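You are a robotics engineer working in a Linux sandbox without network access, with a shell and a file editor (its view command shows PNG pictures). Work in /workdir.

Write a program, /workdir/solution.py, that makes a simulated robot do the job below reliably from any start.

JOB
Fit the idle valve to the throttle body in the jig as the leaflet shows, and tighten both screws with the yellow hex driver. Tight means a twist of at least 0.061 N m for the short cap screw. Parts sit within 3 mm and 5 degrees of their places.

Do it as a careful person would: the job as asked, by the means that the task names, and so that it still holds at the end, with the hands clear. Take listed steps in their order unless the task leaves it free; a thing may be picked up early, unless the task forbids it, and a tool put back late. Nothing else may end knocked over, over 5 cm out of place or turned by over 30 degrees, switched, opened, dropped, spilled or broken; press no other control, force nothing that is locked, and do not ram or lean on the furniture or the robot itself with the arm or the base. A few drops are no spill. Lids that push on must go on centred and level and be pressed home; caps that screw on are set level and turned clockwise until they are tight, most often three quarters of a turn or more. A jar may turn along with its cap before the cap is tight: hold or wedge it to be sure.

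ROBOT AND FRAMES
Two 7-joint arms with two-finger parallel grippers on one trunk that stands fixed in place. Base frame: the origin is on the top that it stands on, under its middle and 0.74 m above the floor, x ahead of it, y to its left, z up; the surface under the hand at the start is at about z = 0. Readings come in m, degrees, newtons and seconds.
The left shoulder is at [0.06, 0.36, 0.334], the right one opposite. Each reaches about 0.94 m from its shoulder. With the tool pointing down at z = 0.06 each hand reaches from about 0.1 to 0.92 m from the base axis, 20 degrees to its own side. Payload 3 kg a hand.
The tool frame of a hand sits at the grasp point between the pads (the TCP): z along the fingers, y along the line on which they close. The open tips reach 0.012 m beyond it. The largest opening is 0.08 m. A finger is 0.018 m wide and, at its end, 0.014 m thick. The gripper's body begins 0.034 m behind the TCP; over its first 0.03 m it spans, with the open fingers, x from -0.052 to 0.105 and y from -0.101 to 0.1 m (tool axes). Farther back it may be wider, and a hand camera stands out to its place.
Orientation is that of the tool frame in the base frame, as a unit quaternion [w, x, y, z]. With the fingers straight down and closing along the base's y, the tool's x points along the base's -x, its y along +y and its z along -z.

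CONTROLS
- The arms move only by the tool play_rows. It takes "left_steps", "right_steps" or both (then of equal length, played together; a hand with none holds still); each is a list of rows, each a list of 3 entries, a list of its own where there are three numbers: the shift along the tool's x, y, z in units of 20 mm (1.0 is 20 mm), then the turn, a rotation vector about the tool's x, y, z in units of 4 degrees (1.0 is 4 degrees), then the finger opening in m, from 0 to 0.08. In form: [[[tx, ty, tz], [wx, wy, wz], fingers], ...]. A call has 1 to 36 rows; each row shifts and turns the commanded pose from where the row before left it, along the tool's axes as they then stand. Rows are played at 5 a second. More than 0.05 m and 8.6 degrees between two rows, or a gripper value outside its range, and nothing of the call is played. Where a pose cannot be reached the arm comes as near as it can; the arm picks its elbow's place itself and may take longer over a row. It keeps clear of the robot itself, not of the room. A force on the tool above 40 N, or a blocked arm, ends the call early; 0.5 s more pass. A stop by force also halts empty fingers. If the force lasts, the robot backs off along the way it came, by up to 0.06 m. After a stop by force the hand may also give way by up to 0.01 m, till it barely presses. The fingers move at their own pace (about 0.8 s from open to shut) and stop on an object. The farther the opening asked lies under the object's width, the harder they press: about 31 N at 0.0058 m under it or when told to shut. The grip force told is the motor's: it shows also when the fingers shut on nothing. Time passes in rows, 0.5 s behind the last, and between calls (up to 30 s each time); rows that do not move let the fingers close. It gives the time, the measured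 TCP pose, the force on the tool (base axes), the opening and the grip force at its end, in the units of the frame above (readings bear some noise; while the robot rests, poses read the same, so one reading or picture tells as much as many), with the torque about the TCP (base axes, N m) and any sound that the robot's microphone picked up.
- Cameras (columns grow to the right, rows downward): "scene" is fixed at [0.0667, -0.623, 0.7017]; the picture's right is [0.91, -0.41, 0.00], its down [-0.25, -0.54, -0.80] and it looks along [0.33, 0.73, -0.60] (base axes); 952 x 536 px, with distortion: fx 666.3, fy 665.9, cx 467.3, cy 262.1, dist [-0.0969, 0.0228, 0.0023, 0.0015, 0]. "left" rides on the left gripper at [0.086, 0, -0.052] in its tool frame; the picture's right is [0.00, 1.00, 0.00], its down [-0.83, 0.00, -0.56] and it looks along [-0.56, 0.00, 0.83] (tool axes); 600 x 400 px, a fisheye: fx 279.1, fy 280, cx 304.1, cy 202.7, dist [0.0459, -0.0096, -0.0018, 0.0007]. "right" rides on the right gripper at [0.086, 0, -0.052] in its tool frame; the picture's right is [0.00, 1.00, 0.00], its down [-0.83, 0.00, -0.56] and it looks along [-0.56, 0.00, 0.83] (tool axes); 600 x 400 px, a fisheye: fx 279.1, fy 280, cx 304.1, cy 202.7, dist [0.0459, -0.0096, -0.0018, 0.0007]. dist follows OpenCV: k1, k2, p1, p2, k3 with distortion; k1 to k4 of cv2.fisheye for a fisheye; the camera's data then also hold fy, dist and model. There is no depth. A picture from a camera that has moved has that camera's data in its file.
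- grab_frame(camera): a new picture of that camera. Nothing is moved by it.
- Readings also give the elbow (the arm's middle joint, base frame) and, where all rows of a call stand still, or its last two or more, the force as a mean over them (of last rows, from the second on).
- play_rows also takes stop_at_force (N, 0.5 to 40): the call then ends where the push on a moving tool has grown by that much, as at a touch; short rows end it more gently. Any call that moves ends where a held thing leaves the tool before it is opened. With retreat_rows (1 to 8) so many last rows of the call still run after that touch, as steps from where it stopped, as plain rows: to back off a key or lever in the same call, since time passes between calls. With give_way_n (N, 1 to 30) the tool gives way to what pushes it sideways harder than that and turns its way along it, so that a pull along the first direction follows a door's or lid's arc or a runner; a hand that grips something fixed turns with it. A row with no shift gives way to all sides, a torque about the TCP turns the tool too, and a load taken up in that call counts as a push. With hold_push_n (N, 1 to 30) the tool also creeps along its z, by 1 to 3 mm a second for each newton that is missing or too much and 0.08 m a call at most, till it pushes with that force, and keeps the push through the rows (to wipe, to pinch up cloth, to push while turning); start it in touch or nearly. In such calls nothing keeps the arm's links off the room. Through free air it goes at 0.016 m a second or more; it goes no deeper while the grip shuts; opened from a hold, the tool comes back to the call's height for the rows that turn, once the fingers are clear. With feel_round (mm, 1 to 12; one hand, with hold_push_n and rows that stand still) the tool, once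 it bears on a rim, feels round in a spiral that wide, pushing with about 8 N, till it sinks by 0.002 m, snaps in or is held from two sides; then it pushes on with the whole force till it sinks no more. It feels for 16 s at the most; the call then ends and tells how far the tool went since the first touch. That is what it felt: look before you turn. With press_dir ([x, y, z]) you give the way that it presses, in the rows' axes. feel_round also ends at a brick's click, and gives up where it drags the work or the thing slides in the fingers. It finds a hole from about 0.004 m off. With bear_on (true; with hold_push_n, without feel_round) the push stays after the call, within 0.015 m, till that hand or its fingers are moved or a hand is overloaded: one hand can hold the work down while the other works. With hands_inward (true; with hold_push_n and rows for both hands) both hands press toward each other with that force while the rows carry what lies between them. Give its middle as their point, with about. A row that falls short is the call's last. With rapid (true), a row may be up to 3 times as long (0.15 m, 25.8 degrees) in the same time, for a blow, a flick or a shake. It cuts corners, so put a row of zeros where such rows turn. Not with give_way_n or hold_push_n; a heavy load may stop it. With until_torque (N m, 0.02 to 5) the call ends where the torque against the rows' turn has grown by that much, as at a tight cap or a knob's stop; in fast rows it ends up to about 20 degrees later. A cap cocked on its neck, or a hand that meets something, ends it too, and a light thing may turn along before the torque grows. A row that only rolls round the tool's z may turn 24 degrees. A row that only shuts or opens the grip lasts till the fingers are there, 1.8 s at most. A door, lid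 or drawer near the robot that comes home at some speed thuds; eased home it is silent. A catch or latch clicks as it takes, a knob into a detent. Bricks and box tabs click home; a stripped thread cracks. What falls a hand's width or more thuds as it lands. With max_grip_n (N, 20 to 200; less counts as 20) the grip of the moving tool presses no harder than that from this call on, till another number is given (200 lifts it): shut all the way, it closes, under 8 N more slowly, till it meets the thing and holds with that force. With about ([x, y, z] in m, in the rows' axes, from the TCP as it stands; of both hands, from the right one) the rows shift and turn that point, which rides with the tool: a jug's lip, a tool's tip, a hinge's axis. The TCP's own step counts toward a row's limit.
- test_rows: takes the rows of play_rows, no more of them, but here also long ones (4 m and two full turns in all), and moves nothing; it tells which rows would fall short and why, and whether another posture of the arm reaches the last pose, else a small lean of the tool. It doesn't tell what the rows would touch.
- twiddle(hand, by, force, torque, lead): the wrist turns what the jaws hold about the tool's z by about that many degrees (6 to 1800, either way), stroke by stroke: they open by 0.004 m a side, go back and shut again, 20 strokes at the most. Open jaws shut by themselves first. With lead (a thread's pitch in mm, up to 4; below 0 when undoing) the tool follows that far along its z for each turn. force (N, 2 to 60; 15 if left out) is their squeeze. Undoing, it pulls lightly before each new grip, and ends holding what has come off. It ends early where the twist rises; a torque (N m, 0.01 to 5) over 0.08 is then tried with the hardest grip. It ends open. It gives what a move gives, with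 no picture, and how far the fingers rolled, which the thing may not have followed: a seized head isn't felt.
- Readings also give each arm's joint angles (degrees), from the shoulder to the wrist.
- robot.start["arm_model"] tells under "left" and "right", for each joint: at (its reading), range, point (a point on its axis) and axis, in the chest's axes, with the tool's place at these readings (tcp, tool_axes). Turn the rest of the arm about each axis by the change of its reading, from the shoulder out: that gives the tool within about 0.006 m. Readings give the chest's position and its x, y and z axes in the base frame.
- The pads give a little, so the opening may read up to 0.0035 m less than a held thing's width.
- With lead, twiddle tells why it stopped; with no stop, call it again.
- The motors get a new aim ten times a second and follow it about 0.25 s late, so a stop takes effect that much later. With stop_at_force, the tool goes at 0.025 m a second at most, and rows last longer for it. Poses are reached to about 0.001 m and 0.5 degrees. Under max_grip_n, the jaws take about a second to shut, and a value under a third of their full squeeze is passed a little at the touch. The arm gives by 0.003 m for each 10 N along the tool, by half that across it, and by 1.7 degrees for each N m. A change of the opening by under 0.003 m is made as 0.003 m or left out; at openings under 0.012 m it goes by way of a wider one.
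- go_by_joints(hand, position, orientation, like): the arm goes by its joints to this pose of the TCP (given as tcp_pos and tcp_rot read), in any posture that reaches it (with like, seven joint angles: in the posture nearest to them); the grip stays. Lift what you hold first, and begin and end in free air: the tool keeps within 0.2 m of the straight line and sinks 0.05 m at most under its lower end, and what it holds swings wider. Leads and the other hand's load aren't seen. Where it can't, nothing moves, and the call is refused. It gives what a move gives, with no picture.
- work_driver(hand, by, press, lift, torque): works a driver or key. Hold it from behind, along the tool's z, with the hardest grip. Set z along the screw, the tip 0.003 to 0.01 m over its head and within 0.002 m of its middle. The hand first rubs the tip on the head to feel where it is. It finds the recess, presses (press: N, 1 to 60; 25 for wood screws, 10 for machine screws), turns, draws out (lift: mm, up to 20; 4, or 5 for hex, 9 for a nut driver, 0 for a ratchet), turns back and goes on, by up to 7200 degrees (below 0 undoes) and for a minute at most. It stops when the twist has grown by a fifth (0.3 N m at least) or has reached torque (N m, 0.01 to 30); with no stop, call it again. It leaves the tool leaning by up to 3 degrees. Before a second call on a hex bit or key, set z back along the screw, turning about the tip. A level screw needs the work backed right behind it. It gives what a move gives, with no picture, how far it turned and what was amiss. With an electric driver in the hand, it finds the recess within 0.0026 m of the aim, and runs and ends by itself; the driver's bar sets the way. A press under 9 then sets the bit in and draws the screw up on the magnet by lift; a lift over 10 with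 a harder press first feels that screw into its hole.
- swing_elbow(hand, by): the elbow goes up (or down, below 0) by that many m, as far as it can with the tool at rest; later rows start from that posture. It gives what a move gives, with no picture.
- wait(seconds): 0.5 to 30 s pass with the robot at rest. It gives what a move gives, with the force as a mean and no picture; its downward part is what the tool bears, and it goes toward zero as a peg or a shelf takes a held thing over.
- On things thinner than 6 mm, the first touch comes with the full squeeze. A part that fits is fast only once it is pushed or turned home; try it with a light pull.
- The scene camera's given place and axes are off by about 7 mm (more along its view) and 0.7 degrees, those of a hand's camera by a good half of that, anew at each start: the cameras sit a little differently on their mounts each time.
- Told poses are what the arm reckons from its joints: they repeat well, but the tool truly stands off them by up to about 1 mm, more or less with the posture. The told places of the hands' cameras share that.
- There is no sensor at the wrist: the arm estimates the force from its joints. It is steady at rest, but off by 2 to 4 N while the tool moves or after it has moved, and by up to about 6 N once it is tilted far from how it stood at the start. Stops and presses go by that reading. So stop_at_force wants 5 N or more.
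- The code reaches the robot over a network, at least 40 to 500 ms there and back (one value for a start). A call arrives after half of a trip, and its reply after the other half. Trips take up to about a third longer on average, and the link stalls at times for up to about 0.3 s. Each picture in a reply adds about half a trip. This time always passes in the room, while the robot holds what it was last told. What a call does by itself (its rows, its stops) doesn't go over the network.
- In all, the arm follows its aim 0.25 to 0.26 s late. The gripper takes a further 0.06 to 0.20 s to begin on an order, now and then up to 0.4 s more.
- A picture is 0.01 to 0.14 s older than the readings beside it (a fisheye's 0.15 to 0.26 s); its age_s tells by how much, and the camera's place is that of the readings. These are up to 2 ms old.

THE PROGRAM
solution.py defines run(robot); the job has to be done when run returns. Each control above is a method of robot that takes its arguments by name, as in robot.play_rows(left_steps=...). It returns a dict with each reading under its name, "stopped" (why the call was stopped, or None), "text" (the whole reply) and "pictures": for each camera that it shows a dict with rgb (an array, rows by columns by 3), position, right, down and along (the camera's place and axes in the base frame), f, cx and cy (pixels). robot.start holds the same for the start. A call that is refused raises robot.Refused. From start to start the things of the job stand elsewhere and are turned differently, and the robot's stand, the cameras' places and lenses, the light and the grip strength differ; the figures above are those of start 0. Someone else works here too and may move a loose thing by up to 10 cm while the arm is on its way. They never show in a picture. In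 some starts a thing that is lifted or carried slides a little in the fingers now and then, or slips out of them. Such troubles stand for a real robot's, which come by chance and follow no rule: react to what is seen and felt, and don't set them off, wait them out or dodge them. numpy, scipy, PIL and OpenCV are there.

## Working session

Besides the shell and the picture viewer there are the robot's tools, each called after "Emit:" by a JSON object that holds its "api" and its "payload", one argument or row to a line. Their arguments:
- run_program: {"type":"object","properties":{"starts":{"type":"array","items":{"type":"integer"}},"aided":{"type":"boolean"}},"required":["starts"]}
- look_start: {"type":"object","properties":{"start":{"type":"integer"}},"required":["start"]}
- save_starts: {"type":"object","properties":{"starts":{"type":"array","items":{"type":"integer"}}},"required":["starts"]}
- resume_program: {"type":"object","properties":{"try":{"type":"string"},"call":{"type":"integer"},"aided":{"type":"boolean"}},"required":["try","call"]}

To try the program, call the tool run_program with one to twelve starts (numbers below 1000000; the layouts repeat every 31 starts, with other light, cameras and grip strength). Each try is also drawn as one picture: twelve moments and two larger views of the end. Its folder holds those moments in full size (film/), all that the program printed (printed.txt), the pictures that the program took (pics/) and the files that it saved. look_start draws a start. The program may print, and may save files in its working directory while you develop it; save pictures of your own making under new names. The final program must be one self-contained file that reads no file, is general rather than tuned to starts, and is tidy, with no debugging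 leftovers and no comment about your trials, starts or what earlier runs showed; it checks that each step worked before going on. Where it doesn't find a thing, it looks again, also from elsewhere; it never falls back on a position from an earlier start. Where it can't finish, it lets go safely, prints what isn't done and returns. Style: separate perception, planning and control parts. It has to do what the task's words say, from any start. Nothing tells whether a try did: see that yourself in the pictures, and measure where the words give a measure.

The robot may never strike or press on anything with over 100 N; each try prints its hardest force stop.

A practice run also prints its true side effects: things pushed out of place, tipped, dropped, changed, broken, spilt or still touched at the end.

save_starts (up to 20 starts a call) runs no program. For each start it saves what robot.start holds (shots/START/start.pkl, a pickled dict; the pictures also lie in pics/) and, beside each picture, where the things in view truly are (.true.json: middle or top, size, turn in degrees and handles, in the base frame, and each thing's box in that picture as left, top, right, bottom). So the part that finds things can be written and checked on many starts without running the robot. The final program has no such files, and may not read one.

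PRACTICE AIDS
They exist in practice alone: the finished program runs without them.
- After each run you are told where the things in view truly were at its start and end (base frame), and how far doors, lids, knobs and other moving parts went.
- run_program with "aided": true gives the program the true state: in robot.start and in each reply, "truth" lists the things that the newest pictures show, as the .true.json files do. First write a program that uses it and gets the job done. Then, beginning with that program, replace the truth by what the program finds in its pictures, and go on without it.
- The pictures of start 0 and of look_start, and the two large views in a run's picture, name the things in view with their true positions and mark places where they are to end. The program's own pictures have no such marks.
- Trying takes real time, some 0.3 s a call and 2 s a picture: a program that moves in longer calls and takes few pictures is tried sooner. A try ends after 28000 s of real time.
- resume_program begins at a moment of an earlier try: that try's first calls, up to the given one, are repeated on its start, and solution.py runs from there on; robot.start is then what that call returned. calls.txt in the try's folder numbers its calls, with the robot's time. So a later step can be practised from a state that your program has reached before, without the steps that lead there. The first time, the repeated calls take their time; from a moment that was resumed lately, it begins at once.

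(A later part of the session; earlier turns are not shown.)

View /workdir/runs/054_start43/film.png

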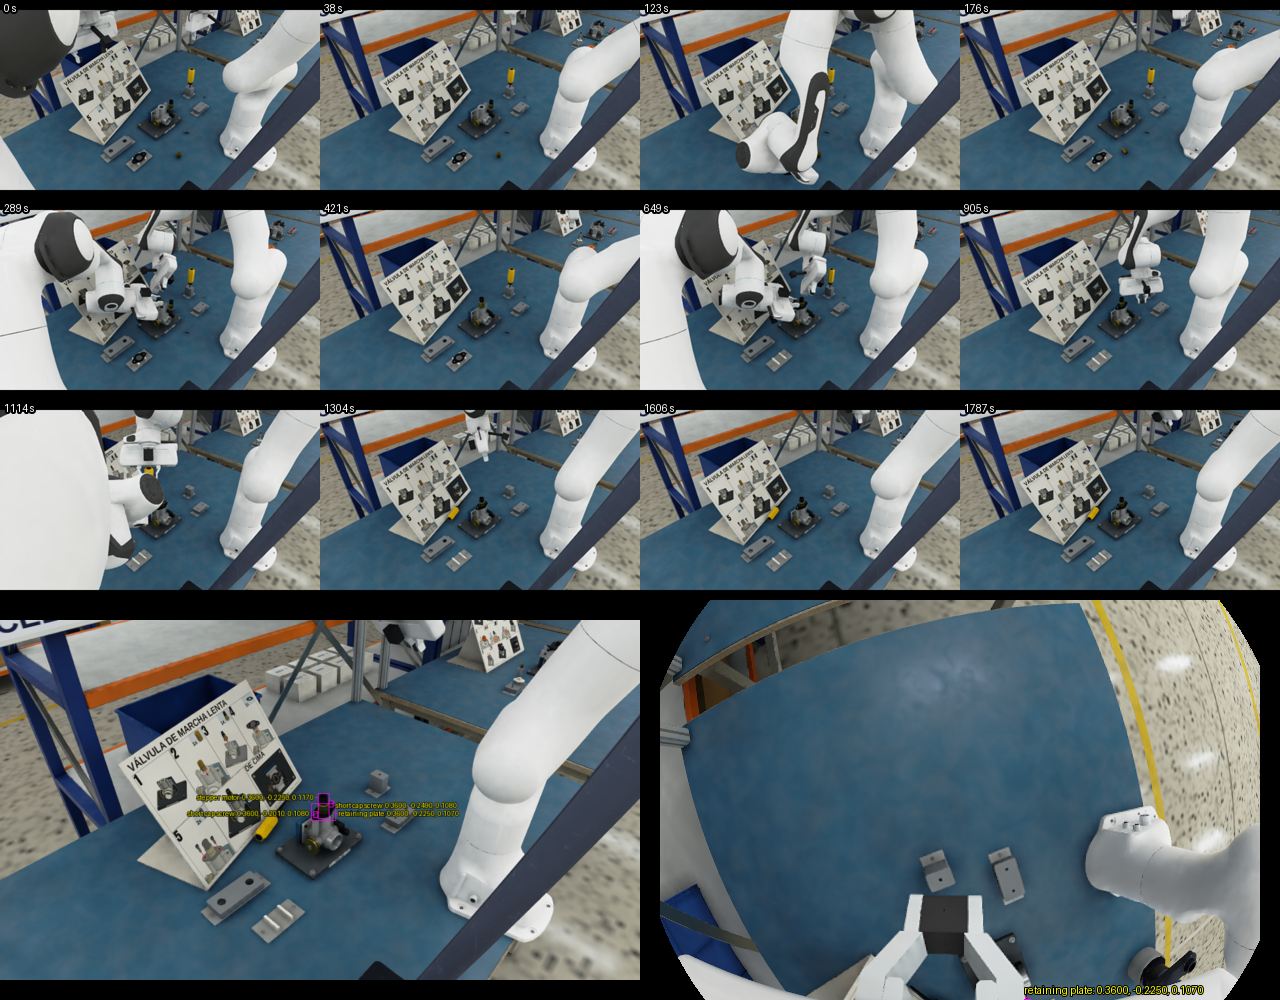

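```bash
cd /workdir && ls runs/054_start43/pics | tail -12 && cat w/cat.py && cat w/t56.py && cat src/d_planning.py
```

```text
936_right.json
936_right.png
939_right.json
939_right.png
941_right.json
941_right.png
943_right.json
943_right.png
950_right.json
950_right.png
952_right.json
952_right.png
import sys,cv2,glob,numpy as np
run=sys.argv[1]; ims=[]
for n in sys.argv[2:]:
    for f in sorted(glob.glob(f'/workdir/runs/{run}/d{n}*.jpg')):
        im=cv2.imread(f); ims+=[im[:,k:k+300] for k in range(0,im.shape[1],300)]
w=min(len(ims),5 if len(ims) in (5,9,10) or len(ims)>12 else 4)
while len(ims)%w: ims.append(0*ims[0])
cv2.imwrite('/workdir/w/a.jpg',np.vstack([np.hstack(ims[i:i+w]) for i in range(0,len(ims),w)]),[1,90])
# t56.py RUN name done call... : identify on logged inspection, then plan
from mc import *
from lib import Dev
import builtins; pr=builtins.print; builtins.print=lambda *a:None
run,name,done=sys.argv[1],sys.argv[2],int(sys.argv[3]); D=Dev(run)
for n in map(int,sys.argv[4:]):
    raw=[x for x in D.dumps if x['tag']=='inspect' and x['n']==n][0]; d={k:D.dec(v) for k,v in raw.items()}
    rng=np.random.default_rng(0); crew,scene,fit=setup(int(run.split('start')[1])%31,rng)
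    sc=D.scene(done); scene.fixtures=sc['fixtures']; scene.others=sc['others']; seats=seats_for(name,scene)
    for v in d['views']: v.mark_steel(sc['fixtures']+sc['others'])
    s,part=identify(MODELS[name],d['guess'].middle,d['views'],scene.furniture,d['things']); scene.loose=[part]; t0=time.time()
    plan=fit.plan(part,NECKS[name],seats); how='direct'
    if not plan:
        try: plan=fit._plan_to_free(part); how='free'
        except Setback: how='NONE'
    pr(n,'%.2f'%s,how,plan and (plan.pick.side,round(plan.cost,1),'open %.0f'%(plan.opening*1000),'tool z',plan.pick.poses[1][:3,2].round(2),'seat ax',plan.seats[0].pose[:3,2].round(2)),'%.0fs'%(time.time()-t0),flush=True)
# ======================================================================================
# Planning: postures, collision checks and routes
# ======================================================================================

ROOM = 0.03             # clearances beyond this count alike
TRAVEL_MARGIN = 0.015
LIMIT_MARGINS = np.radians([7, 7, 7, 3, 7, 7, 7])
LIFT = 0.11             # how far above a part the hand begins to come straight down
KNEE = 0.04             # the last stretch of that way, which may slant
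CARRY_HEIGHT = 0.165    # of a part's lower end, where it begins to come straight down
LEANING = 2.0           # the cost of a level hand against one that points down
RELEASE = 0.008         # by how much the fingers open to let go
SHOVE = 0.0055          # how far the hand moves at a time to push a part toward the middle between its fingers


class Chain:
    """The kinematics and the bulk of one arm. Postures are joint angles in radians."""

    EASY = np.radians([0, 10, 0, 120, 0, 65, -45])
    REST = np.radians([15, -55, -55, 135, -45, 95, -45])    # hand and shoulder are turned away from the other arm
    STRAIN = np.array([0.3, 0.6, 0.8, 0.2, 0.35, 0.4, 0.15])

    def __init__(self, model, chest):
        self.reference = np.radians(model["at"])
        self.low, self.high = np.radians(model["range"]).T + [LIMIT_MARGINS, -LIMIT_MARGINS]
        self.points = apply(chest, np.array(model["point"]))
        self.axes = unit(np.array(model["axis"]) @ chest[:3, :3].T)
        self.tool = chest @ frame(np.array(model["tool_axes"]).T, model["tcp"])
        self.generators = np.zeros((7, 4, 4))
        self.generators[:, :3, :3] = np.cross(np.eye(3), self.axes[:, None])
        self.generators[:, :3, 3] = np.cross(self.points, self.axes)
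        self.limbs = self._limbs()
        self.shoulder = shoulder = self.points[1]
        self.pedestal = Thing("pedestal", [limb(shoulder * [1, 1, 0], shoulder - 0.015 * Z, 0.11)])
        self.failures = np.zeros((0, 7))    # postures that have led to nothing

    def _limbs(self):
        """Stretches of the arm: the joint that each rides on, its two ends and its radius."""
        shoulder, upper, elbow, wrist, flange = self.points[[1, 2, 3, 5, 6]]
        back = self.axes[4] * np.sign(self.axes[4] @ (elbow - wrist))
        knuckle = flange + self.axes[6] * (self.axes[6] @ (wrist - flange))
        return [(0, shoulder - 0.1 * self.axes[1], shoulder + 0.1 * self.axes[1], 0.062),
                (2, (shoulder + upper) / 2, upper, 0.07),
                (2, elbow - 0.05 * self.axes[3], elbow + 0.05 * self.axes[3], 0.07),
                (4, wrist + 0.384 * back, wrist + 0.2 * back, 0.065),
                (4, wrist + 0.2 * back, wrist + 0.08 * back, 0.08),
                (4, wrist - 0.07 * self.axes[5], wrist + 0.07 * self.axes[5], 0.06),
                (5, wrist, knuckle + 0.03 * unit(knuckle - flange), 0.06),
                (5, knuckle, (knuckle + flange) / 2, 0.052)]

    def links(self, postures):
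        """For each joint, how the link behind it has moved from the reference posture."""
        moved, links = np.eye(4), []
        for generator, change in zip(self.generators, (np.atleast_2d(postures) - self.reference).T):
            change = change[:, None, None]
            moved = moved @ (np.eye(4) + np.sin(change) * generator + (1 - np.cos(change)) * (generator @ generator))
            links.append(moved)
        return links

    def tools(self, postures):
        return self.links(postures)[-1] @ self.tool

    def spheres(self, postures):
        """Centres (postures by spheres by 3) and radii of spheres that cover the arm."""
        links, shares = self.links(postures), np.linspace(0, 1, 4)[:, None]
        centres = [apply(links[joint], start + shares * (end - start)) for joint, start, end, _ in self.limbs]
        return np.concatenate(centres, 1), np.repeat([radius for *_, radius in self.limbs], len(shares))

    def body(self, posture):
        links = self.links(posture)
        return Thing("arm", [limb(*apply(links[joint][0], np.array([start, end])), radius)
                             for joint, start, end, radius in self.limbs])

    def solve(self, goals, seeds, rounds=40):
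        """Postures near the seeds that reach the goals, and which of them do."""
        postures = seeds.copy()
        for step in range(rounds):
            links = self.links(postures)
            tools = links[-1] @ self.tool
            spin = np.cross(tools[:, :3, :3], goals[:, :3, :3], axis=1).sum(2) / 2
            size = np.linalg.norm(spin, axis=1, keepdims=True) + 1e-12
            cosine = ((tools[:, :3, :3] * goals[:, :3, :3]).sum((1, 2))[:, None] - 1) / 2
            error = np.hstack([goals[:, :3, 3] - tools[:, :3, 3], 0.3 * spin / size * np.arctan2(size, cosine)])
            axes = np.stack([link[:, :3, :3] @ axis for link, axis in zip(links, self.axes)], 1)
            points = np.concatenate([apply(link, point[None]) for link, point in zip(links, self.points)], 1)
            jacobian = np.concatenate([np.cross(axes, tools[:, None, :3, 3] - points), 0.3 * axes], 2)
            ease = np.clip(np.minimum(postures - self.low, self.high - postures) / 0.3, 0.05, 1)[:, :, None]
            pull = (0.15 if step < rounds - 10 else 0) * (seeds - postures)[:, :, None]
            forward = jacobian.transpose(0, 2, 1)
            effort = np.linalg.solve(forward @ (ease * jacobian) + 3e-4 * np.eye(6), error[:, :, None] - forward @ pull)
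            change = (pull + ease * jacobian @ effort)[:, :, 0]
            change /= np.maximum(1, np.abs(change).max(1, keepdims=True) / 0.35)
            postures = np.clip(postures + change, self.low, self.high)
        return postures, (np.linalg.norm(error, axis=1) < MM) & (postures[:, 3] > np.radians(35))

    def seeds(self, goal):
        """Postures to start from, with the elbow and the hand turned in different ways."""
        outward = apply(goal, -0.2 * Z) - self.points[0]
        seeds = []
        for swing, roll in itertools.product((-90, -45, 0, 45, 90), (-105, 0, 105)):
            seed = self.EASY + np.radians([0, 0, swing, 0, 0, 0, roll])
            seed[0] = self.axes[0, 2] * np.arctan2(outward[1], outward[0]) - 0.8 * seed[2]
            seeds.append(seed)
        return seeds

    def strain(self, postures):
        spare = np.minimum(postures - self.low, self.high - postures)
        distrust = 3 * np.exp(-((postures[:, None] - self.failures) ** 2).sum(2) / 0.5).sum(1)
        return ((postures - self.EASY) ** 2 @ self.STRAIN) + np.exp(-spare / 0.12).sum(-1) + distrust

    def distrust(self, posture):
        self.failures = np.vstack([self.failures, posture])


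@dataclass
class Hand:
    """What the planner has to know of an arm: its posture, its opening and what it holds."""
    side: str
    posture: np.ndarray
    opening: float
    load: Thing = None      # placed in the tool's frame


@dataclass
class Choice:
    """The option that was chosen: an arm's poses, and its posture at the first of them."""
    side: str
    index: int
    poses: list
    posture: np.ndarray
    cost: float


def looking(eye, target, roll, rise=10, aside=0):
    """The tool's pose at which its camera, at eye, sees target so many degrees above and beside the picture's middle."""
    return aligned(target - eye, eye, Y) @ turn(Z, roll) @ turn(Y, aside) @ turn(X, -rise) @ inverse(CAMERA)


@dataclass
class Seat:
    """Where a part is to go."""
    pose: np.ndarray            # the part's, when it is home
    mouth: float                # the height at which its lower end comes to the way in
    brim: float = -1.0          # the pads keep above this height; the part drops the rest of the way
    spins: range = range(0, 360, 15)
    entry: Thing = None         # a loose part with a hole that it has to go through first
    sink: float = 0.0           # how much deeper the part may be driven
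    guided: bool = True         # it goes into or over something, and is not merely laid down
    cost: float = 0.0

    def release(self, grip):
        """The part's pose at which a hand that has it in this grip lets go."""
        pads = apply(self.pose @ inverse(grip), PAD)[:, 2].min()
        return raised(self.pose, max(0, self.brim + 1.2 * MM - pads))

    def axis(self, height):
        """The point at which a part's lower end has to be at that height."""
        point = self.pose[:3, 3]
        if self.entry and height > self.mouth - 2 * MM:
            holes = apply(self.entry.pose, np.array([X, -X]) * POST_Y * MM)
            point = holes[np.linalg.norm(holes - point, axis=1).argmin()]
        return np.r_[point[:2], height]

    def holds(self, part):
        miss = part.pose[:3, 3] - self.pose[:3, 3]
        miss[2] -= np.clip(miss[2], -self.sink, 0)
        turned = min(angle(way * part.pose[:3, 0], self.pose[:3, 0]) for way in (1, -1))
        return np.linalg.norm(miss) < 2.2 * MM and angle(part.pose[:3, 2], Z) < 8 and (part.name != "plate" or turned < 5)

    def home(self, part):
        """A part that this seat holds, turned as it was seen. The seat's own place is known better."""
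        return part.at(aligned(Z, self.pose[:3, 3], part.pose[:3, 0]))


@dataclass
class Transfer:
    """How one arm takes a part to a seat."""
    grip: np.ndarray        # the part's pose in the tool's frame
    opening: float
    widths: tuple           # the least and the most that the opening may read once the part is held
    pick: Choice
    seats: list
    cost: float
    way: tuple = (0, 0, 1)  # along which the hand draws back from the part
    aside: float = 0.0      # how far off the middle between the fingers the part lies


def backed(poses, ways, distance):
    """Poses drawn back by a distance: the first stretch along their ways, the rest straight up."""
    poses = np.array(poses)
    poses[..., :3, 3] += np.multiply(ways, np.minimum(distance, KNEE)) + Z * np.maximum(distance - KNEE, 0)
    return poses


def shoved(poses, asides):
    """Poses shifted level, so that a finger pushes a part that lies aside toward the middle."""
    poses = np.array(poses)
    ways = unit(poses[..., :3, 1] * [1, 1, 0])
    poses[..., :3, 3] -= ways * np.expand_dims(np.clip(asides, -SHOVE, SHOVE), -1)
    return poses


def eyes_round(target, distance, slant, bearings=()):
    """Places for a camera round a target, and how ill each fits the wish. Slant counts from the vertical."""
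    eyes, costs = [], []
    for scale, tilt, way in itertools.product((1, 1.2, 1.5, 2), (-24, -12, 0, 12), range(0, 360, 20)):
        eyes.append(target + scale * distance * apply(turn(heading(way + 90), slant + tilt), Z))
        astray = min((angle(heading(way), heading(bearing)) for bearing in bearings), default=0)
        costs.append(5 * np.log(scale) + (tilt / 20) ** 2 + (astray / 35) ** 2)
    return np.array(eyes), np.array(costs)


def stances(part, neck):
    """The part's pose spun in each way that lets the pads close level. Poses in one list share their grips."""
    if abs(part.pose[2, 2]) > 0.9 or len(neck.spins) == 2:
        return [[part.pose @ turn(Z, spin) for spin in neck.spins]]
    level = np.degrees(np.arctan2(part.pose[2, 1], part.pose[2, 0]))
    return [[part.pose @ turn(Z, level + spin)] for spin in (0, 180)]


def best_grip(pose, neck, lean, floor):
    """A part's pose in the tool's frame with the most of its neck between the pads, and what that grip lacks."""
    axes = turn(Y, 180 + lean)[:3, :3]
    axis, up = axes[:, 2], axes @ pose[2, :3]
    origins = (grid(np.arange(-16, 16.1, 0.5), [0], np.arange(-6, 22, 0.5)) - np.mean(neck.span) * axis) * MM
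    line = origins[:, None] + np.linspace(*neck.span, 21)[:, None] * axis * MM
    depths = np.minimum(line - PAD.min(0), PAD.max(0) - line)[..., ::2].min(2) / MM
    length = np.ptp(neck.span)
    contact = ramp(depths, 0, 2.2).mean(1) * length / min(length, 11)
    pads = PAD - origins[:, None]
    bare = (pads @ axis).min(1) / MM
    lack = (4 * (1 - contact.clip(0, 1)) + 0.3 * (1 - ramp(depths, 0, 9).mean(1)) + 0.8 * ramp(bare, *neck.bare[::-1])
            + 10 * np.abs(line[..., 0].mean(1)))
    lack[(contact < 0.4) | (bare < neck.bare[0]) | ((pads @ up).min(1) + pose[2, 3] < floor + 0.6 * MM)
         | (origins[:, 2] + neck.top * MM * axis[2] < -30.6 * MM)] = np.inf
    return frame(axes, origins[lack.argmin()]), lack.min()


def pinches(part, floor, settings):
    """Tool poses that take a part between the pads at any angle, with their ways back, openings and what each lacks.

    A setting is spin, lean and roll of the hand and the slant of its way (degrees), its shift across
    and along the pads, and its rise above the deepest grip (mm).
    """
    poses = np.tile(np.eye(4), (len(settings), 1, 1))
    poses[:, :3, :3] = Rotation.from_euler("ZYX", settings[:, :3] + [0, 180, 0], degrees=True).as_matrix()
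    ways = Rotation.from_euler("ZY", settings[:, [0, 3]], degrees=True).apply(Z)
    axes, core = poses[:, :3, :3], apply(part.pose, 0.62 * part.bounds[1][2] * Z)
    inner = np.column_stack([settings[:, 4:6] * MM, np.zeros(len(settings))])
    extents = (part.shell(np.ptp(part.bounds, axis=0).max() / 8) - core) @ axes[:, :, 1].T
    openings = (2 * np.abs(extents + inner[:, 1]).max(0) + 4 * MM).clip(0.013)
< truncated lines 288-347 >
...t in parts])
        spread = np.outer((kinds == 0) * np.sign(points[:, 1]) / 2, Y)
        poses, openings = np.asarray(poses), np.broadcast_to(openings, len(poses))[:, None, None]
        return np.concatenate([self._gap(apply(poses[k:k + 100], points + openings[k:k + 100] * spread),
                                         (kinds == 1) * 2 * MM, things) for k in range(0, len(poses), 100)])

    def arm_room(self, side, postures, things):
        """The clearance of an arm. Only the other arm gets near its shoulder, and only its forearm near its pedestal."""
        chain = self.chains[side]
        centres, radii = chain.spheres(postures)
        checks = ((slice(4), 0, [thing for thing in things if thing.name in ("arm", "palm")]),
                  (slice(4, None), 0, [thing for thing in things if thing is not chain.pedestal]),
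                  (slice(16, None), 0.025, [chain.pedestal]))
        return np.min([self._gap(centres[:, some], radii[some] - slack, near) for some, slack, near in checks], 0)

    def postures(self, hand, stages, things):
        """For each list of poses, the best posture at the first one from which the arm gets to all.

        Gives the postures and their costs, which are infinite where there is none.
        """
        chain, stages = self.chains[hand.side], np.asarray(stages)
        seeds = np.array([chain.seeds(poses[0]) + [hand.posture] for poses in stages])
        goals = np.repeat(stages, seeds.shape[1], axis=0)
        first, good = chain.solve(goals[:, 0], seeds.reshape(-1, 7))
        costs = 0.3 * np.abs(first - hand.posture).max(1)
        postures = first.copy()
        for stage in range(stages.shape[1]):
            alive = np.flatnonzero(good)
            if not len(alive):
                break
            if stage:
                postures[alive], good[alive] = chain.solve(goals[alive, stage], postures[alive], rounds=14)
            room = self.arm_room(hand.side, postures[alive], things)
            good[alive] &= room > 0
            costs[alive] += (chain.strain(postures[alive]) + 1 - room / ROOM) / stages.shape[1]
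        costs = np.where(good, costs, np.inf).reshape(len(stages), -1)
        return first.reshape(seeds.shape)[np.arange(len(stages)), costs.argmin(1)], costs.min(1)

    def choose(self, hand, stages, costs, things, most=480):
        """Of several lists of poses with their costs, the best that the arm can follow, or None."""
        order = [k for k in np.argsort(costs) if np.isfinite(costs[k])][:most]
        best = None
        for first in range(0, len(order), 40):
            batch = order[first:first + 40]
            if best and best.cost < costs[batch[0]] + 1:
                break
            postures, strains = self.postures(hand, [stages[k] for k in batch], things)
            totals = costs[batch] + strains
            k = totals.argmin()
            if totals[k] < (best.cost if best else np.inf):
                best = Choice(hand.side, batch[k], list(stages[batch[k]]), postures[k], totals[k])
        return best

    def viewpoint(self, hand, points, eyes, costs, things, screens):
        """Where to hold the hand so that its camera, at one of the eyes, sees points past the screens."""
        hidden = np.array([np.any([screen.hides(points, eye) for screen in screens], 0).mean() for eye in eyes])
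        cramped = np.min([thing.distance(eyes, ROOM) for thing in things], 0) < ROOM
        costs = np.where(cramped | (hidden > 0.7), np.inf, costs + 12 * hidden)
        order, best = np.argsort(costs)[:np.isfinite(costs).sum()], None
        aims = [(roll + 10 * k, *aim) for k, aim in enumerate(((10, 0), (26, 0), (12, 28), (12, -28)))
                for roll in range(0, 360, 40)]
        for first in range(0, len(order), 20):
            batch = order[first:first + 20]
            if best and best.cost < costs[batch[0]] + 2:
                break
            poses = np.array([looking(eyes[k], points.mean(0), *aim) for k in batch for aim in aims])
            room = self.hand_room(poses, hand.opening, things, hand.load, fine=False)
            totals = np.add.outer(costs[batch], [(abs(aside) + rise - 10) / 60 for _, rise, aside in aims]).ravel()
            totals = np.where(room > TRAVEL_MARGIN, totals + 1 - room / ROOM + 0.6 * (1 + poses[:, 2, 2]), np.inf)
            choices = [best, self.choose(hand, poses[:, None], totals, things, most=120)]
            best = min(filter(None, choices), key=lambda choice: choice.cost, default=None)
        return best

    def sweep(self, hand, poses):
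        """The room that an empty arm takes up while it goes through poses."""
        things, postures = [], hand.posture[None]
        for pose in poses:
            postures, _ = self.chains[hand.side].solve(pose[None], postures, rounds=14)
            things += [self.chains[hand.side].body(postures[0]), PALM.at(pose), fingers(round(hand.opening, 3)).at(pose)]
        return things

    def descent(self, hand, ends, heights, things, openings, costs=0.0, ways=Z):
        """Of several poses for a hand to come down to, each from its height, the best, or None."""
        ends, ways = np.asarray(ends), np.broadcast_to(ways, (len(ends), 3))
        heights, openings = np.broadcast_to(heights, len(ends))[:, None], np.broadcast_to(openings, len(ends))
        costs = costs + LEANING * (1 + ends[:, 2, 2])
        for rise, least, ample in ((0, 0.2, 0.3), (2, 0.7, 2.5), (6, 1, 6), (14, 1, 12), (26, 1.5, 20), (42, 1.5, 20), (70, 2, 20)):
            alive = np.flatnonzero(np.isfinite(costs))
            if len(alive):
                room = self.hand_room(backed(ends, ways, heights.clip(None, rise * MM))[alive], openings[alive], things) / MM
                costs[alive] += np.where(room > least, 0.7 * ramp(room, ample, least) ** 2, np.inf)
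        return self.choose(hand, np.stack([backed(ends, ways, heights), ends], 1), costs, things)

    def placing(self, hand, grip, width, seats, things):
        """The best seat for a part in this grip, spun as the part will be, and the way down to it; or None."""
        seats = [replace(seat, pose=seat.pose @ turn(Z, spin)) for seat in seats for spin in seat.spins]
        releases = np.array([seat.release(grip) for seat in seats])
        heights = np.minimum([seat.mouth + 0.06 for seat in seats], CARRY_HEIGHT) - releases[:, 2, 3]
        choice = self.descent(hand, releases @ inverse(grip), heights, things, width + RELEASE,
                              np.array([seat.cost for seat in seats]))
        return choice and (seats[choice.index], choice)

    def transfer(self, hand, part, necks, floors, seats, things):
        """The best way for an arm to take a part by a neck to one of the seats, or None."""
        options, best = [], None
        for neck, floor in itertools.product(necks, floors):
            for poses, lean in itertools.product(stances(part, neck), neck.leans):
                grip, lack = best_grip(poses[0], neck, lean, floor)
                placed = [seat.pose @ turn(Z, spin) for seat in seats[:2] for spin in seat.spins]
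                downs = [-(np.array(ends) @ inverse(grip))[:, 2, 2].min() for ends in (poses, placed)]
                if np.isfinite(lack) and downs[0] > 0.45 and downs[1] > 0:
                    options.append((lack + LEANING * (2 - sum(downs)), lack, neck, grip, poses))
        for least, lack, neck, grip, poses in sorted(options, key=lambda option: option[0]):
            if best and best.cost < least + 2:
                break
            width = neck.width * MM
            openings = np.repeat([width + 12 * MM, width + 5.5 * MM], len(poses))
            pick = self.descent(hand, np.array(poses * 2) @ inverse(grip), LIFT, things + [part], openings,
                                np.repeat([0, 1.2], len(poses)))
            placing = pick and self.placing(hand, grip, width, seats, things)
            cost = lack + pick.cost + placing[1].cost if placing else np.inf
            if cost < (best.cost if best else np.inf):
                best = Transfer(grip, openings[pick.index], (width - neck.slack * MM, width + 1.5 * MM), pick, seats, cost)
        return best

    def rough_picks(self, part, floor, things):
        """Pinches that get at a part in a tight corner: for the ways of holding the hand, the best that trying finds."""
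        field, shell = Field(things, part.middle), part.shell(np.ptp(part.bounds, axis=0).max() / 8)

        def rate(settings, fine=False):
            ends, ways, openings, costs = pinches(part, floor, settings.reshape(-1, 7))
            poses = raised(ends, 3 * MM)
            rooms = [self.hand_room(ends, openings, [field], fine=fine) * 6,
                     self.hand_room(poses, openings, [field], fine=fine),
                     self.hand_room(poses, openings / 3, [field], fine=False),
                     self.hand_room(shoved(poses, settings[..., 5].ravel() * MM), openings, [field], fine=False)]
            for distance in (0.012, 0.035, 0.065):
                moved = backed(poses, ways, distance)
                rooms += [self.hand_room(moved, openings, [field], fine=False),
                          self._gap(shell + (moved - poses)[:, None, :3, 3], -4 * MM, [field])]
            return (costs + (np.maximum(3.3 - np.array(rooms) / MM, 0) ** 1.5).sum(0)).reshape(settings.shape[:-1])

        kinds = np.pad(grid(np.arange(0, 360, 20), np.arange(-56, 57, 16), [0]), ((0, 0), (0, 4)))
        leeway, rows = np.array([10, 8, 14, 70, 10, 30, 5]), np.arange(len(kinds))
        tries = kinds + self.random.uniform(-leeway, leeway, (100, *kinds.shape))
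        tries = tries[np.argsort(pinches(part, floor, tries.reshape(-1, 7))[3].reshape(100, -1), 0)[:16], rows]
        costs = rate(tries)
        for share, steps, fine in ((1, np.geomspace(1, 0.3, 8), False), (0.25, np.geomspace(0.7, 0.1, 24), True)):
            hopeful = np.argsort(costs.min(0))[:int(share * len(kinds))]
            kinds, rows = kinds[hopeful], rows[:len(hopeful)]
            tries = tries[np.argsort(costs[:, hopeful], 0)[:3], hopeful]
            costs = rate(tries, fine)
            for step in steps:
                changes = self.random.normal(0, step, (4, *kinds.shape)) * [7, 6, 4, 18, 3, 6, 2]
                changed = tries[costs.argmin(0), rows] + changes * (self.random.random(changes.shape) < 0.5)
                changed = changed.clip(kinds - leeway, kinds + leeway)
                tries, costs = np.vstack([tries, changed]), np.vstack([costs, rate(changed, fine)])
        best = np.argsort(costs, 0)[:8], rows
        return *pinches(part, floor, tries[best].reshape(-1, 7))[:3], costs[best].ravel()

    def rescue(self, hand, part, picks, bench, things):
        """The best way for an arm to take a part to the open table by one of the rough picks, or None."""
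        poses, ways, openings, costs = picks
        pick = self.descent(hand, poses, LIFT, things + [part], openings, np.where(costs < 16, costs, np.inf), ways)
        if not pick:
            return None
        grip = inverse(poses[pick.index]) @ part.pose
        seats = spare_seats(part, self.chains[hand.side].shoulder, bench, things, poses[pick.index])
        aside = part.at(grip).middle[1]
        return Transfer(shift(-aside * Y) @ grip, openings[pick.index], (2.5 * MM, WIDE_OPEN), pick,
                        seats, pick.cost, ways[pick.index], aside)

    def _exits(self, chain, posture):
        """Postures with the hand drawn up or back, and with the elbow swung."""
        tool = chain.tools(posture)[0]
        goals = [raised(tool @ shift(-back * Z), up) for up, back in ((0.05, 0), (0.14, 0), (0, 0.07), (0.07, 0.07))]
        postures, good = chain.solve(np.array(goals), np.tile(posture, (len(goals), 1)), rounds=20)
        return postures[good]

    def route(self, hand, goal, things, detour=False):
        """Postures that lead to the goal with straight, free joint moves between them, or None."""
        chain, start = self.chains[hand.side], hand.posture

        def room(postures):
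            return np.minimum(self.hand_room(chain.tools(postures), hand.opening, things, hand.load, fine=False),
                              self.arm_room(hand.side, postures, things) + TRAVEL_MARGIN / 2)

        ends = np.array([start, goal])
        room_at_ends = room(ends) - 2 * MM

        def free(one, other):
            path = np.linspace(one, other, 2 + int(np.abs(other - one).max() / np.radians(1.5)))
            wanted = (room_at_ends + 0.03 * np.abs(path[:, None] - ends).max(2)).min(1).clip(None, TRAVEL_MARGIN)
            return all((room(path[part]) >= wanted[part]).all() for part in (slice(None, None, 6), slice(None)))

        if not detour and free(start, goal):
            return [goal]
        trees = [[[end]] + [[end, node] for node in self._exits(chain, end) if free(end, node)] for end in ends]
        links = [] if detour else list(itertools.product(*trees))[1:]
        for one, other in sorted(links, key=lambda pair: len(pair[0]) + len(pair[1])):
            if free(one[-1], other[-1]):
                return (one + other[::-1])[1:]
        for attempt in range(800):
            grown, other = trees[attempt % 2], trees[1 - attempt % 2]
            centre = start + self.random.random() * (goal - start) if attempt % 6 < 4 else grown[-1][-1]
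            sample = centre + self.random.normal(0, 0.25 + attempt / 800, 7)
            branch = min(grown, key=lambda path: np.linalg.norm(path[-1] - sample))
            step = sample - branch[-1]
            node = np.clip(branch[-1] + step * min(1, 0.8 / np.abs(step).max()), chain.low, chain.high)
            if not free(branch[-1], node):
                continue
            grown.append(branch + [node])
            twig = min(other, key=lambda path: np.linalg.norm(path[-1] - node))
            if free(node, twig[-1]):
                path = grown[-1] + twig[::-1]
                path = path[::-1] if attempt % 2 else path
                return path[1:] if detour else self._shortened(path, free)[1:]
        return None

    @staticmethod
    def _shortened(path, free):
        kept, place = [path[0]], 0
        while place < len(path) - 1:
            place = next(k for k in range(len(path) - 1, place, -1) if k == place + 1 or free(path[place], path[k]))
            kept.append(path[place])
        return kept

    def hops(self, side, start, route):
        """A route cut into joint moves in which the tool keeps close to a straight line."""
        chain, hops = self.chains[side], []
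        for one, other in zip([start] + route, route):
            for count in range(1, 9):
                path = np.linspace(one, other, 2 * count + 1)
                places = chain.tools(path)[:, :3, 3]
                if np.linalg.norm(places[1::2] - (places[:-1:2] + places[2::2]) / 2, axis=1).max() < 0.04:
                    break
            hops += list(path[2::2])
        return hops
```

```bash
cd /workdir && python3 w/cat.py 054_start43 0682 && cat src/b_models.py
```

```text
# ======================================================================================
# Models: the parts, the fixtures and the hand. Solids with a colour are looked for in
# pictures; those without one are only kept clear of.
# ======================================================================================

def lozenge():
    points = np.vstack([circle(18.5, corners=64), circle(9, 24), circle(9, -24)]).astype(np.float32)
    return cv2.convexHull(points)[:, 0]


# Each part has its origin at its lower end and its z upward, as it stands when fitted.
SLIDE = Thing("slide", [rod(8, (0, 23.8), "brass"), hole(3, (0, 0, 23.8))], 1.5 * MM)
MOTOR = Thing("motor", [rod(1.6, (0, 8.5), "any"), rod(7.6, (8.5, 14.4), "black"), rod(15.4, (14.4, 18.3), "any"),
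                        rod(11.4, (18.3, 41.8), "brass"), rod(9.4, (41.8, 60), "black")], 2 * MM)
PLATE = Thing("plate", [Solid(lozenge(), 0, 4 * MM, "black"), hole(11.8, (0, 0, 4), "any"),
                        hole(2.7, (24, 0, 4), "any"), hole(2.7, (-24, 0, 4), "any")], 2 * MM)
SCREW = Thing("screw", [rod(2.45, (0, 15.8), "steel"), rod(4.1, (15.8, 20.8), "any"), hole(2.3, (0, 0, 20.8), "any")], 1.2 * MM)
DRIVER = Thing("driver", [rod(2.1, (0, 66), "black"), rod(8, (66, 78), "any"), rod(12, (78, 85), None, corners=6),
                          rod(15.5, (85, 147), "brass", corners=6), rod(11, (147, 151.9), None, corners=6),
                          hole(8.5, (0, 0, 152), "black")], 3 * MM)

# How a loose part may rest (degrees by which its axis leans), and the colour that gives it away.
RESTS = {"slide": (0, 90, 180), "motor": (0, 99, 180), "plate": (0,), "screw": (84, 180), "driver": (90,)}
SPINS = {"plate": range(-88, 89, 4), "driver": range(-28, 29, 7)}     # in which a seated part looks different
TELLTALE = {"slide": "brass", "motor": "brass", "plate": "black", "screw": "steel", "driver": "brass"}


@dataclass(frozen=True)
class Neck:
    """A stretch by which a part can be held. Heights are in mm along the part's own z."""
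    width: float
    span: tuple
    bare: tuple                         # the pads keep above the first height, and better above the second
    top: float                          # the palm keeps above this height
    spins: range = range(0, 360, 15)    # about its z, which put its y on the line that the pads close on
    leans: tuple = range(-84, 85, 14)   # of the fingers against its z
    slack: float = 2.8                  # how much less than its width the opening may read


NECKS = {
    "slide": [Neck(16, (0, 23.8), (8, 13), 23.8, leans=(-84, -70, -56, -28, -14, 0, 14, 28, 56, 70, 84))],
    "motor": [Neck(18.8, (41.8, 60), (43, 44), 60), Neck(22.8, (18.3, 41.8), (20, 22), 60)],
    "plate": [Neck(37, (0, 4), (-2.5, -2), 42, range(0, 360, 180), range(-12, 13, 6))],
    "screw": [Neck(8.2, (15.8, 20.8), (6, 11), 20.8)],
    "driver": [Neck(31, (90, 145), (86, 87), 152, slack=7)],
}
OVERTURNING = {     # by which a part that stands on its head can be tipped onto its side
    "slide": [Neck(16, (0, 23.8), (-20, -19), 23.8, leans=range(150, 211, 10))],
    "motor": [Neck(22.8, (18.3, 41.8), (20, 22), 60, leans=range(150, 211, 10))],
    "screw": [Neck(8.2, (15.8, 20.8), (-20, -19), 20.8, leans=range(150, 211, 10))],
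}
WORKING_GRIP = Neck(27, (113, 132), (86, 87), 152, range(0, 360, 60), range(1))

# The fixtures are bolted down in one pattern. Its origin lies on the table, under the valve's bore.
BOSS_TOP, POST_TOP, POST_Y = 101.5, 105.4, 24.1     # mm
PLATE_TOP, STAND_TOP = (POST_TOP + 4) * MM, 50 * MM
STAND = shift(np.array([40, -260, 4]) * MM) @ turn(Z, 90)   # the driver's pose in its stand
JIG = Thing("jig", [
    box((-50.3, 63.7), (-85, 85), (0, 12), "base"),
    *[rod(6.4, (12, 13), "metal", (x, y, 0)) for x in (-41, 56) for y in (-76.2, 76.2)],
    *[rod(5, (13, 18), None, (x, y, 0), corners=8) for x in (-41, 56) for y in (-76.2, 76.2)],
    box((34, 49), (-35, 35), (12, 72), "any"),
    box((27, 34), (-31, 31), (16, 74)),
    rod(24, (-25, 27), None, (0, 0, 46), X, 16), rod(20, (-41, -25), None, (0, 0, 46), X, 16),
    rod(9, (-31, 39), None, (-10, 0, 46), Y, 12), rod(18.5, (39, 47), None, (-10, 0, 46), Y, 16),
    rod(5, (47, 51), None, (-10, 0, 46), Y, 8),
    box((-26.5, 6.5), (-47, -30), (30.5, 61.5)), box((-40, -26), (-43, -31), (39, 52)),
    rod(16.1, (62, BOSS_TOP), "metal"), hole(8.2, (0, 0, BOSS_TOP)),
    *[rod(6.6, (50, POST_TOP), "metal", (0, y, 0)) for y in (-POST_Y, POST_Y)],
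    *[hole(2.45, (0, y, POST_TOP)) for y in (-POST_Y, POST_Y)],
], 2.5 * MM)
HOLDERS = Thing("holders", [
    box((7, 53), (148, 292), (0, 3), "metal"), box((7, 53), (164.5, 275.5), (3, 21), "metal"),
    hole(8.3, (30, 185, 21)), hole(8.3, (30, 255, 21)),
    box((-94, -46), (152, 248), (0, 3), "metal"),
    box((-90, -50), (181, 186), (3, 14), "metal"), box((-90, -50), (214, 219), (3, 14), "metal"),
    box((-90, -50), (-252, -148), (0, 3), "metal"), box((-90, -50), (-236.5, -163.5), (3, 20), "metal"),
    hole(2.8, (-70, -222, 20)), hole(2.8, (-70, -178, 20)),
    box((20, 60), (-291, -229), (0, 3), "metal"), box((20, 60), (-275, -245), (3, 50), "metal"),
    hole(2.8, (40, -260, 50)),
    *[rod(4.2, (3, 6.5), None, (x, y, 0), corners=8) for x, ys in (
        (30, (156, 284)), (-70, (160, 240, -156, -244)), (40, (-237, -283))) for y in ys],
])

# The leaflet leans back along its x from its lower edge, whose middle is its origin.
LEAFLET = Thing("leaflet", [
    Solid(np.array([(0, 0), (3, 0), (152, 265), (149, 265)]) * MM, -210 * MM, 210 * MM, "any", turn(X, 90)),
    Solid(np.array([(1, 0), (193, 0), (153, 264), (150, 264)]) * MM, -128 * MM, 128 * MM, None, turn(X, 90)),
    box((2, 193), (-209, 209), (0, 2.5), "base"),
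], 8 * MM)
TABLE = Thing("table", [box((-1500, 1500), (-1500, 1500), (-300, 0))])
TABLE_TINT = np.array([0.64, 1, 1.27])
TABLE_REACH = (0.36, 0.61)      # from the bore, to within a little of the table's edges
NEAR_EDGE = 0.01                # parts are looked for ahead of this x
GANTRY = Thing("gantry", [box((385, 900), (-1500, 1500), (0, 1500))])     # the posts and the sign on its far edge
MAST = Thing("mast", [rod(51, (0, 48), corners=16), rod(44, (48, 87), corners=12), box((-102, 73), (-30, 30), (86, 110)),
                      rod(32, (110, 400), corners=12), rod(50, (400, 1000), corners=12)])
UNSEEN = Thing("unseen", [box((100, 1000), (-900, 900), (0, 275)), box((640, 1000), (-1500, 1500), (0, 1500))])
UNSEEN_PARTS = Thing("unseen", [box((100, 1000), (-900, 900), (0, 75))])

SIDES = ("left", "right")
CAMERA = aligned(np.array([-0.5627, 0, 0.8266]), (0.086, 0, -0.052), Y)
WIDE_OPEN = 0.08
PAD = np.array([[x, 0, z] for x in (-9, 9) for z in (-7, 12)]) * MM
PALM = Thing("palm", [
    box((-22, 22), (-101, 101), (-60, -34)), box((-32, 32), (-101, 101), (-100, -55)),
    box((-52, -22), (-17, 17), (-85, -42)), box((67, 105), (-15, 15), (-81, -48)),
    box((30, 80), (-10, 10), (-105, -65)), rod(45, (-160, -100), corners=12),
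    rod(30, (-147, -103), at=(42, 42, 0), corners=12),
])


@functools.lru_cache(maxsize=None)
def fingers(opening):
    half = max(opening / 2 / MM, 0.01)
    return Thing("fingers", [solid for way in (-1, 1) for solid in (
        box((-9, 9), (way * half, way * (half + 14)), (-7, 12)),
        box((-10.5, 10.5), (way * (half + 4), way * (half + 19)), (-15, -7)),
        box((-10.5, 10.5), (way * (half + 4), way * (half + 26)), (-34, -15)))])


def limb(start, end, radius):
    """A stretch of an arm, with some room to spare at both ends."""
    length = np.linalg.norm(end - start)
    return Solid(circle(radius / MM, corners=12), -0.7 * radius, length + 0.7 * radius, None, aligned(end - start, start))
```

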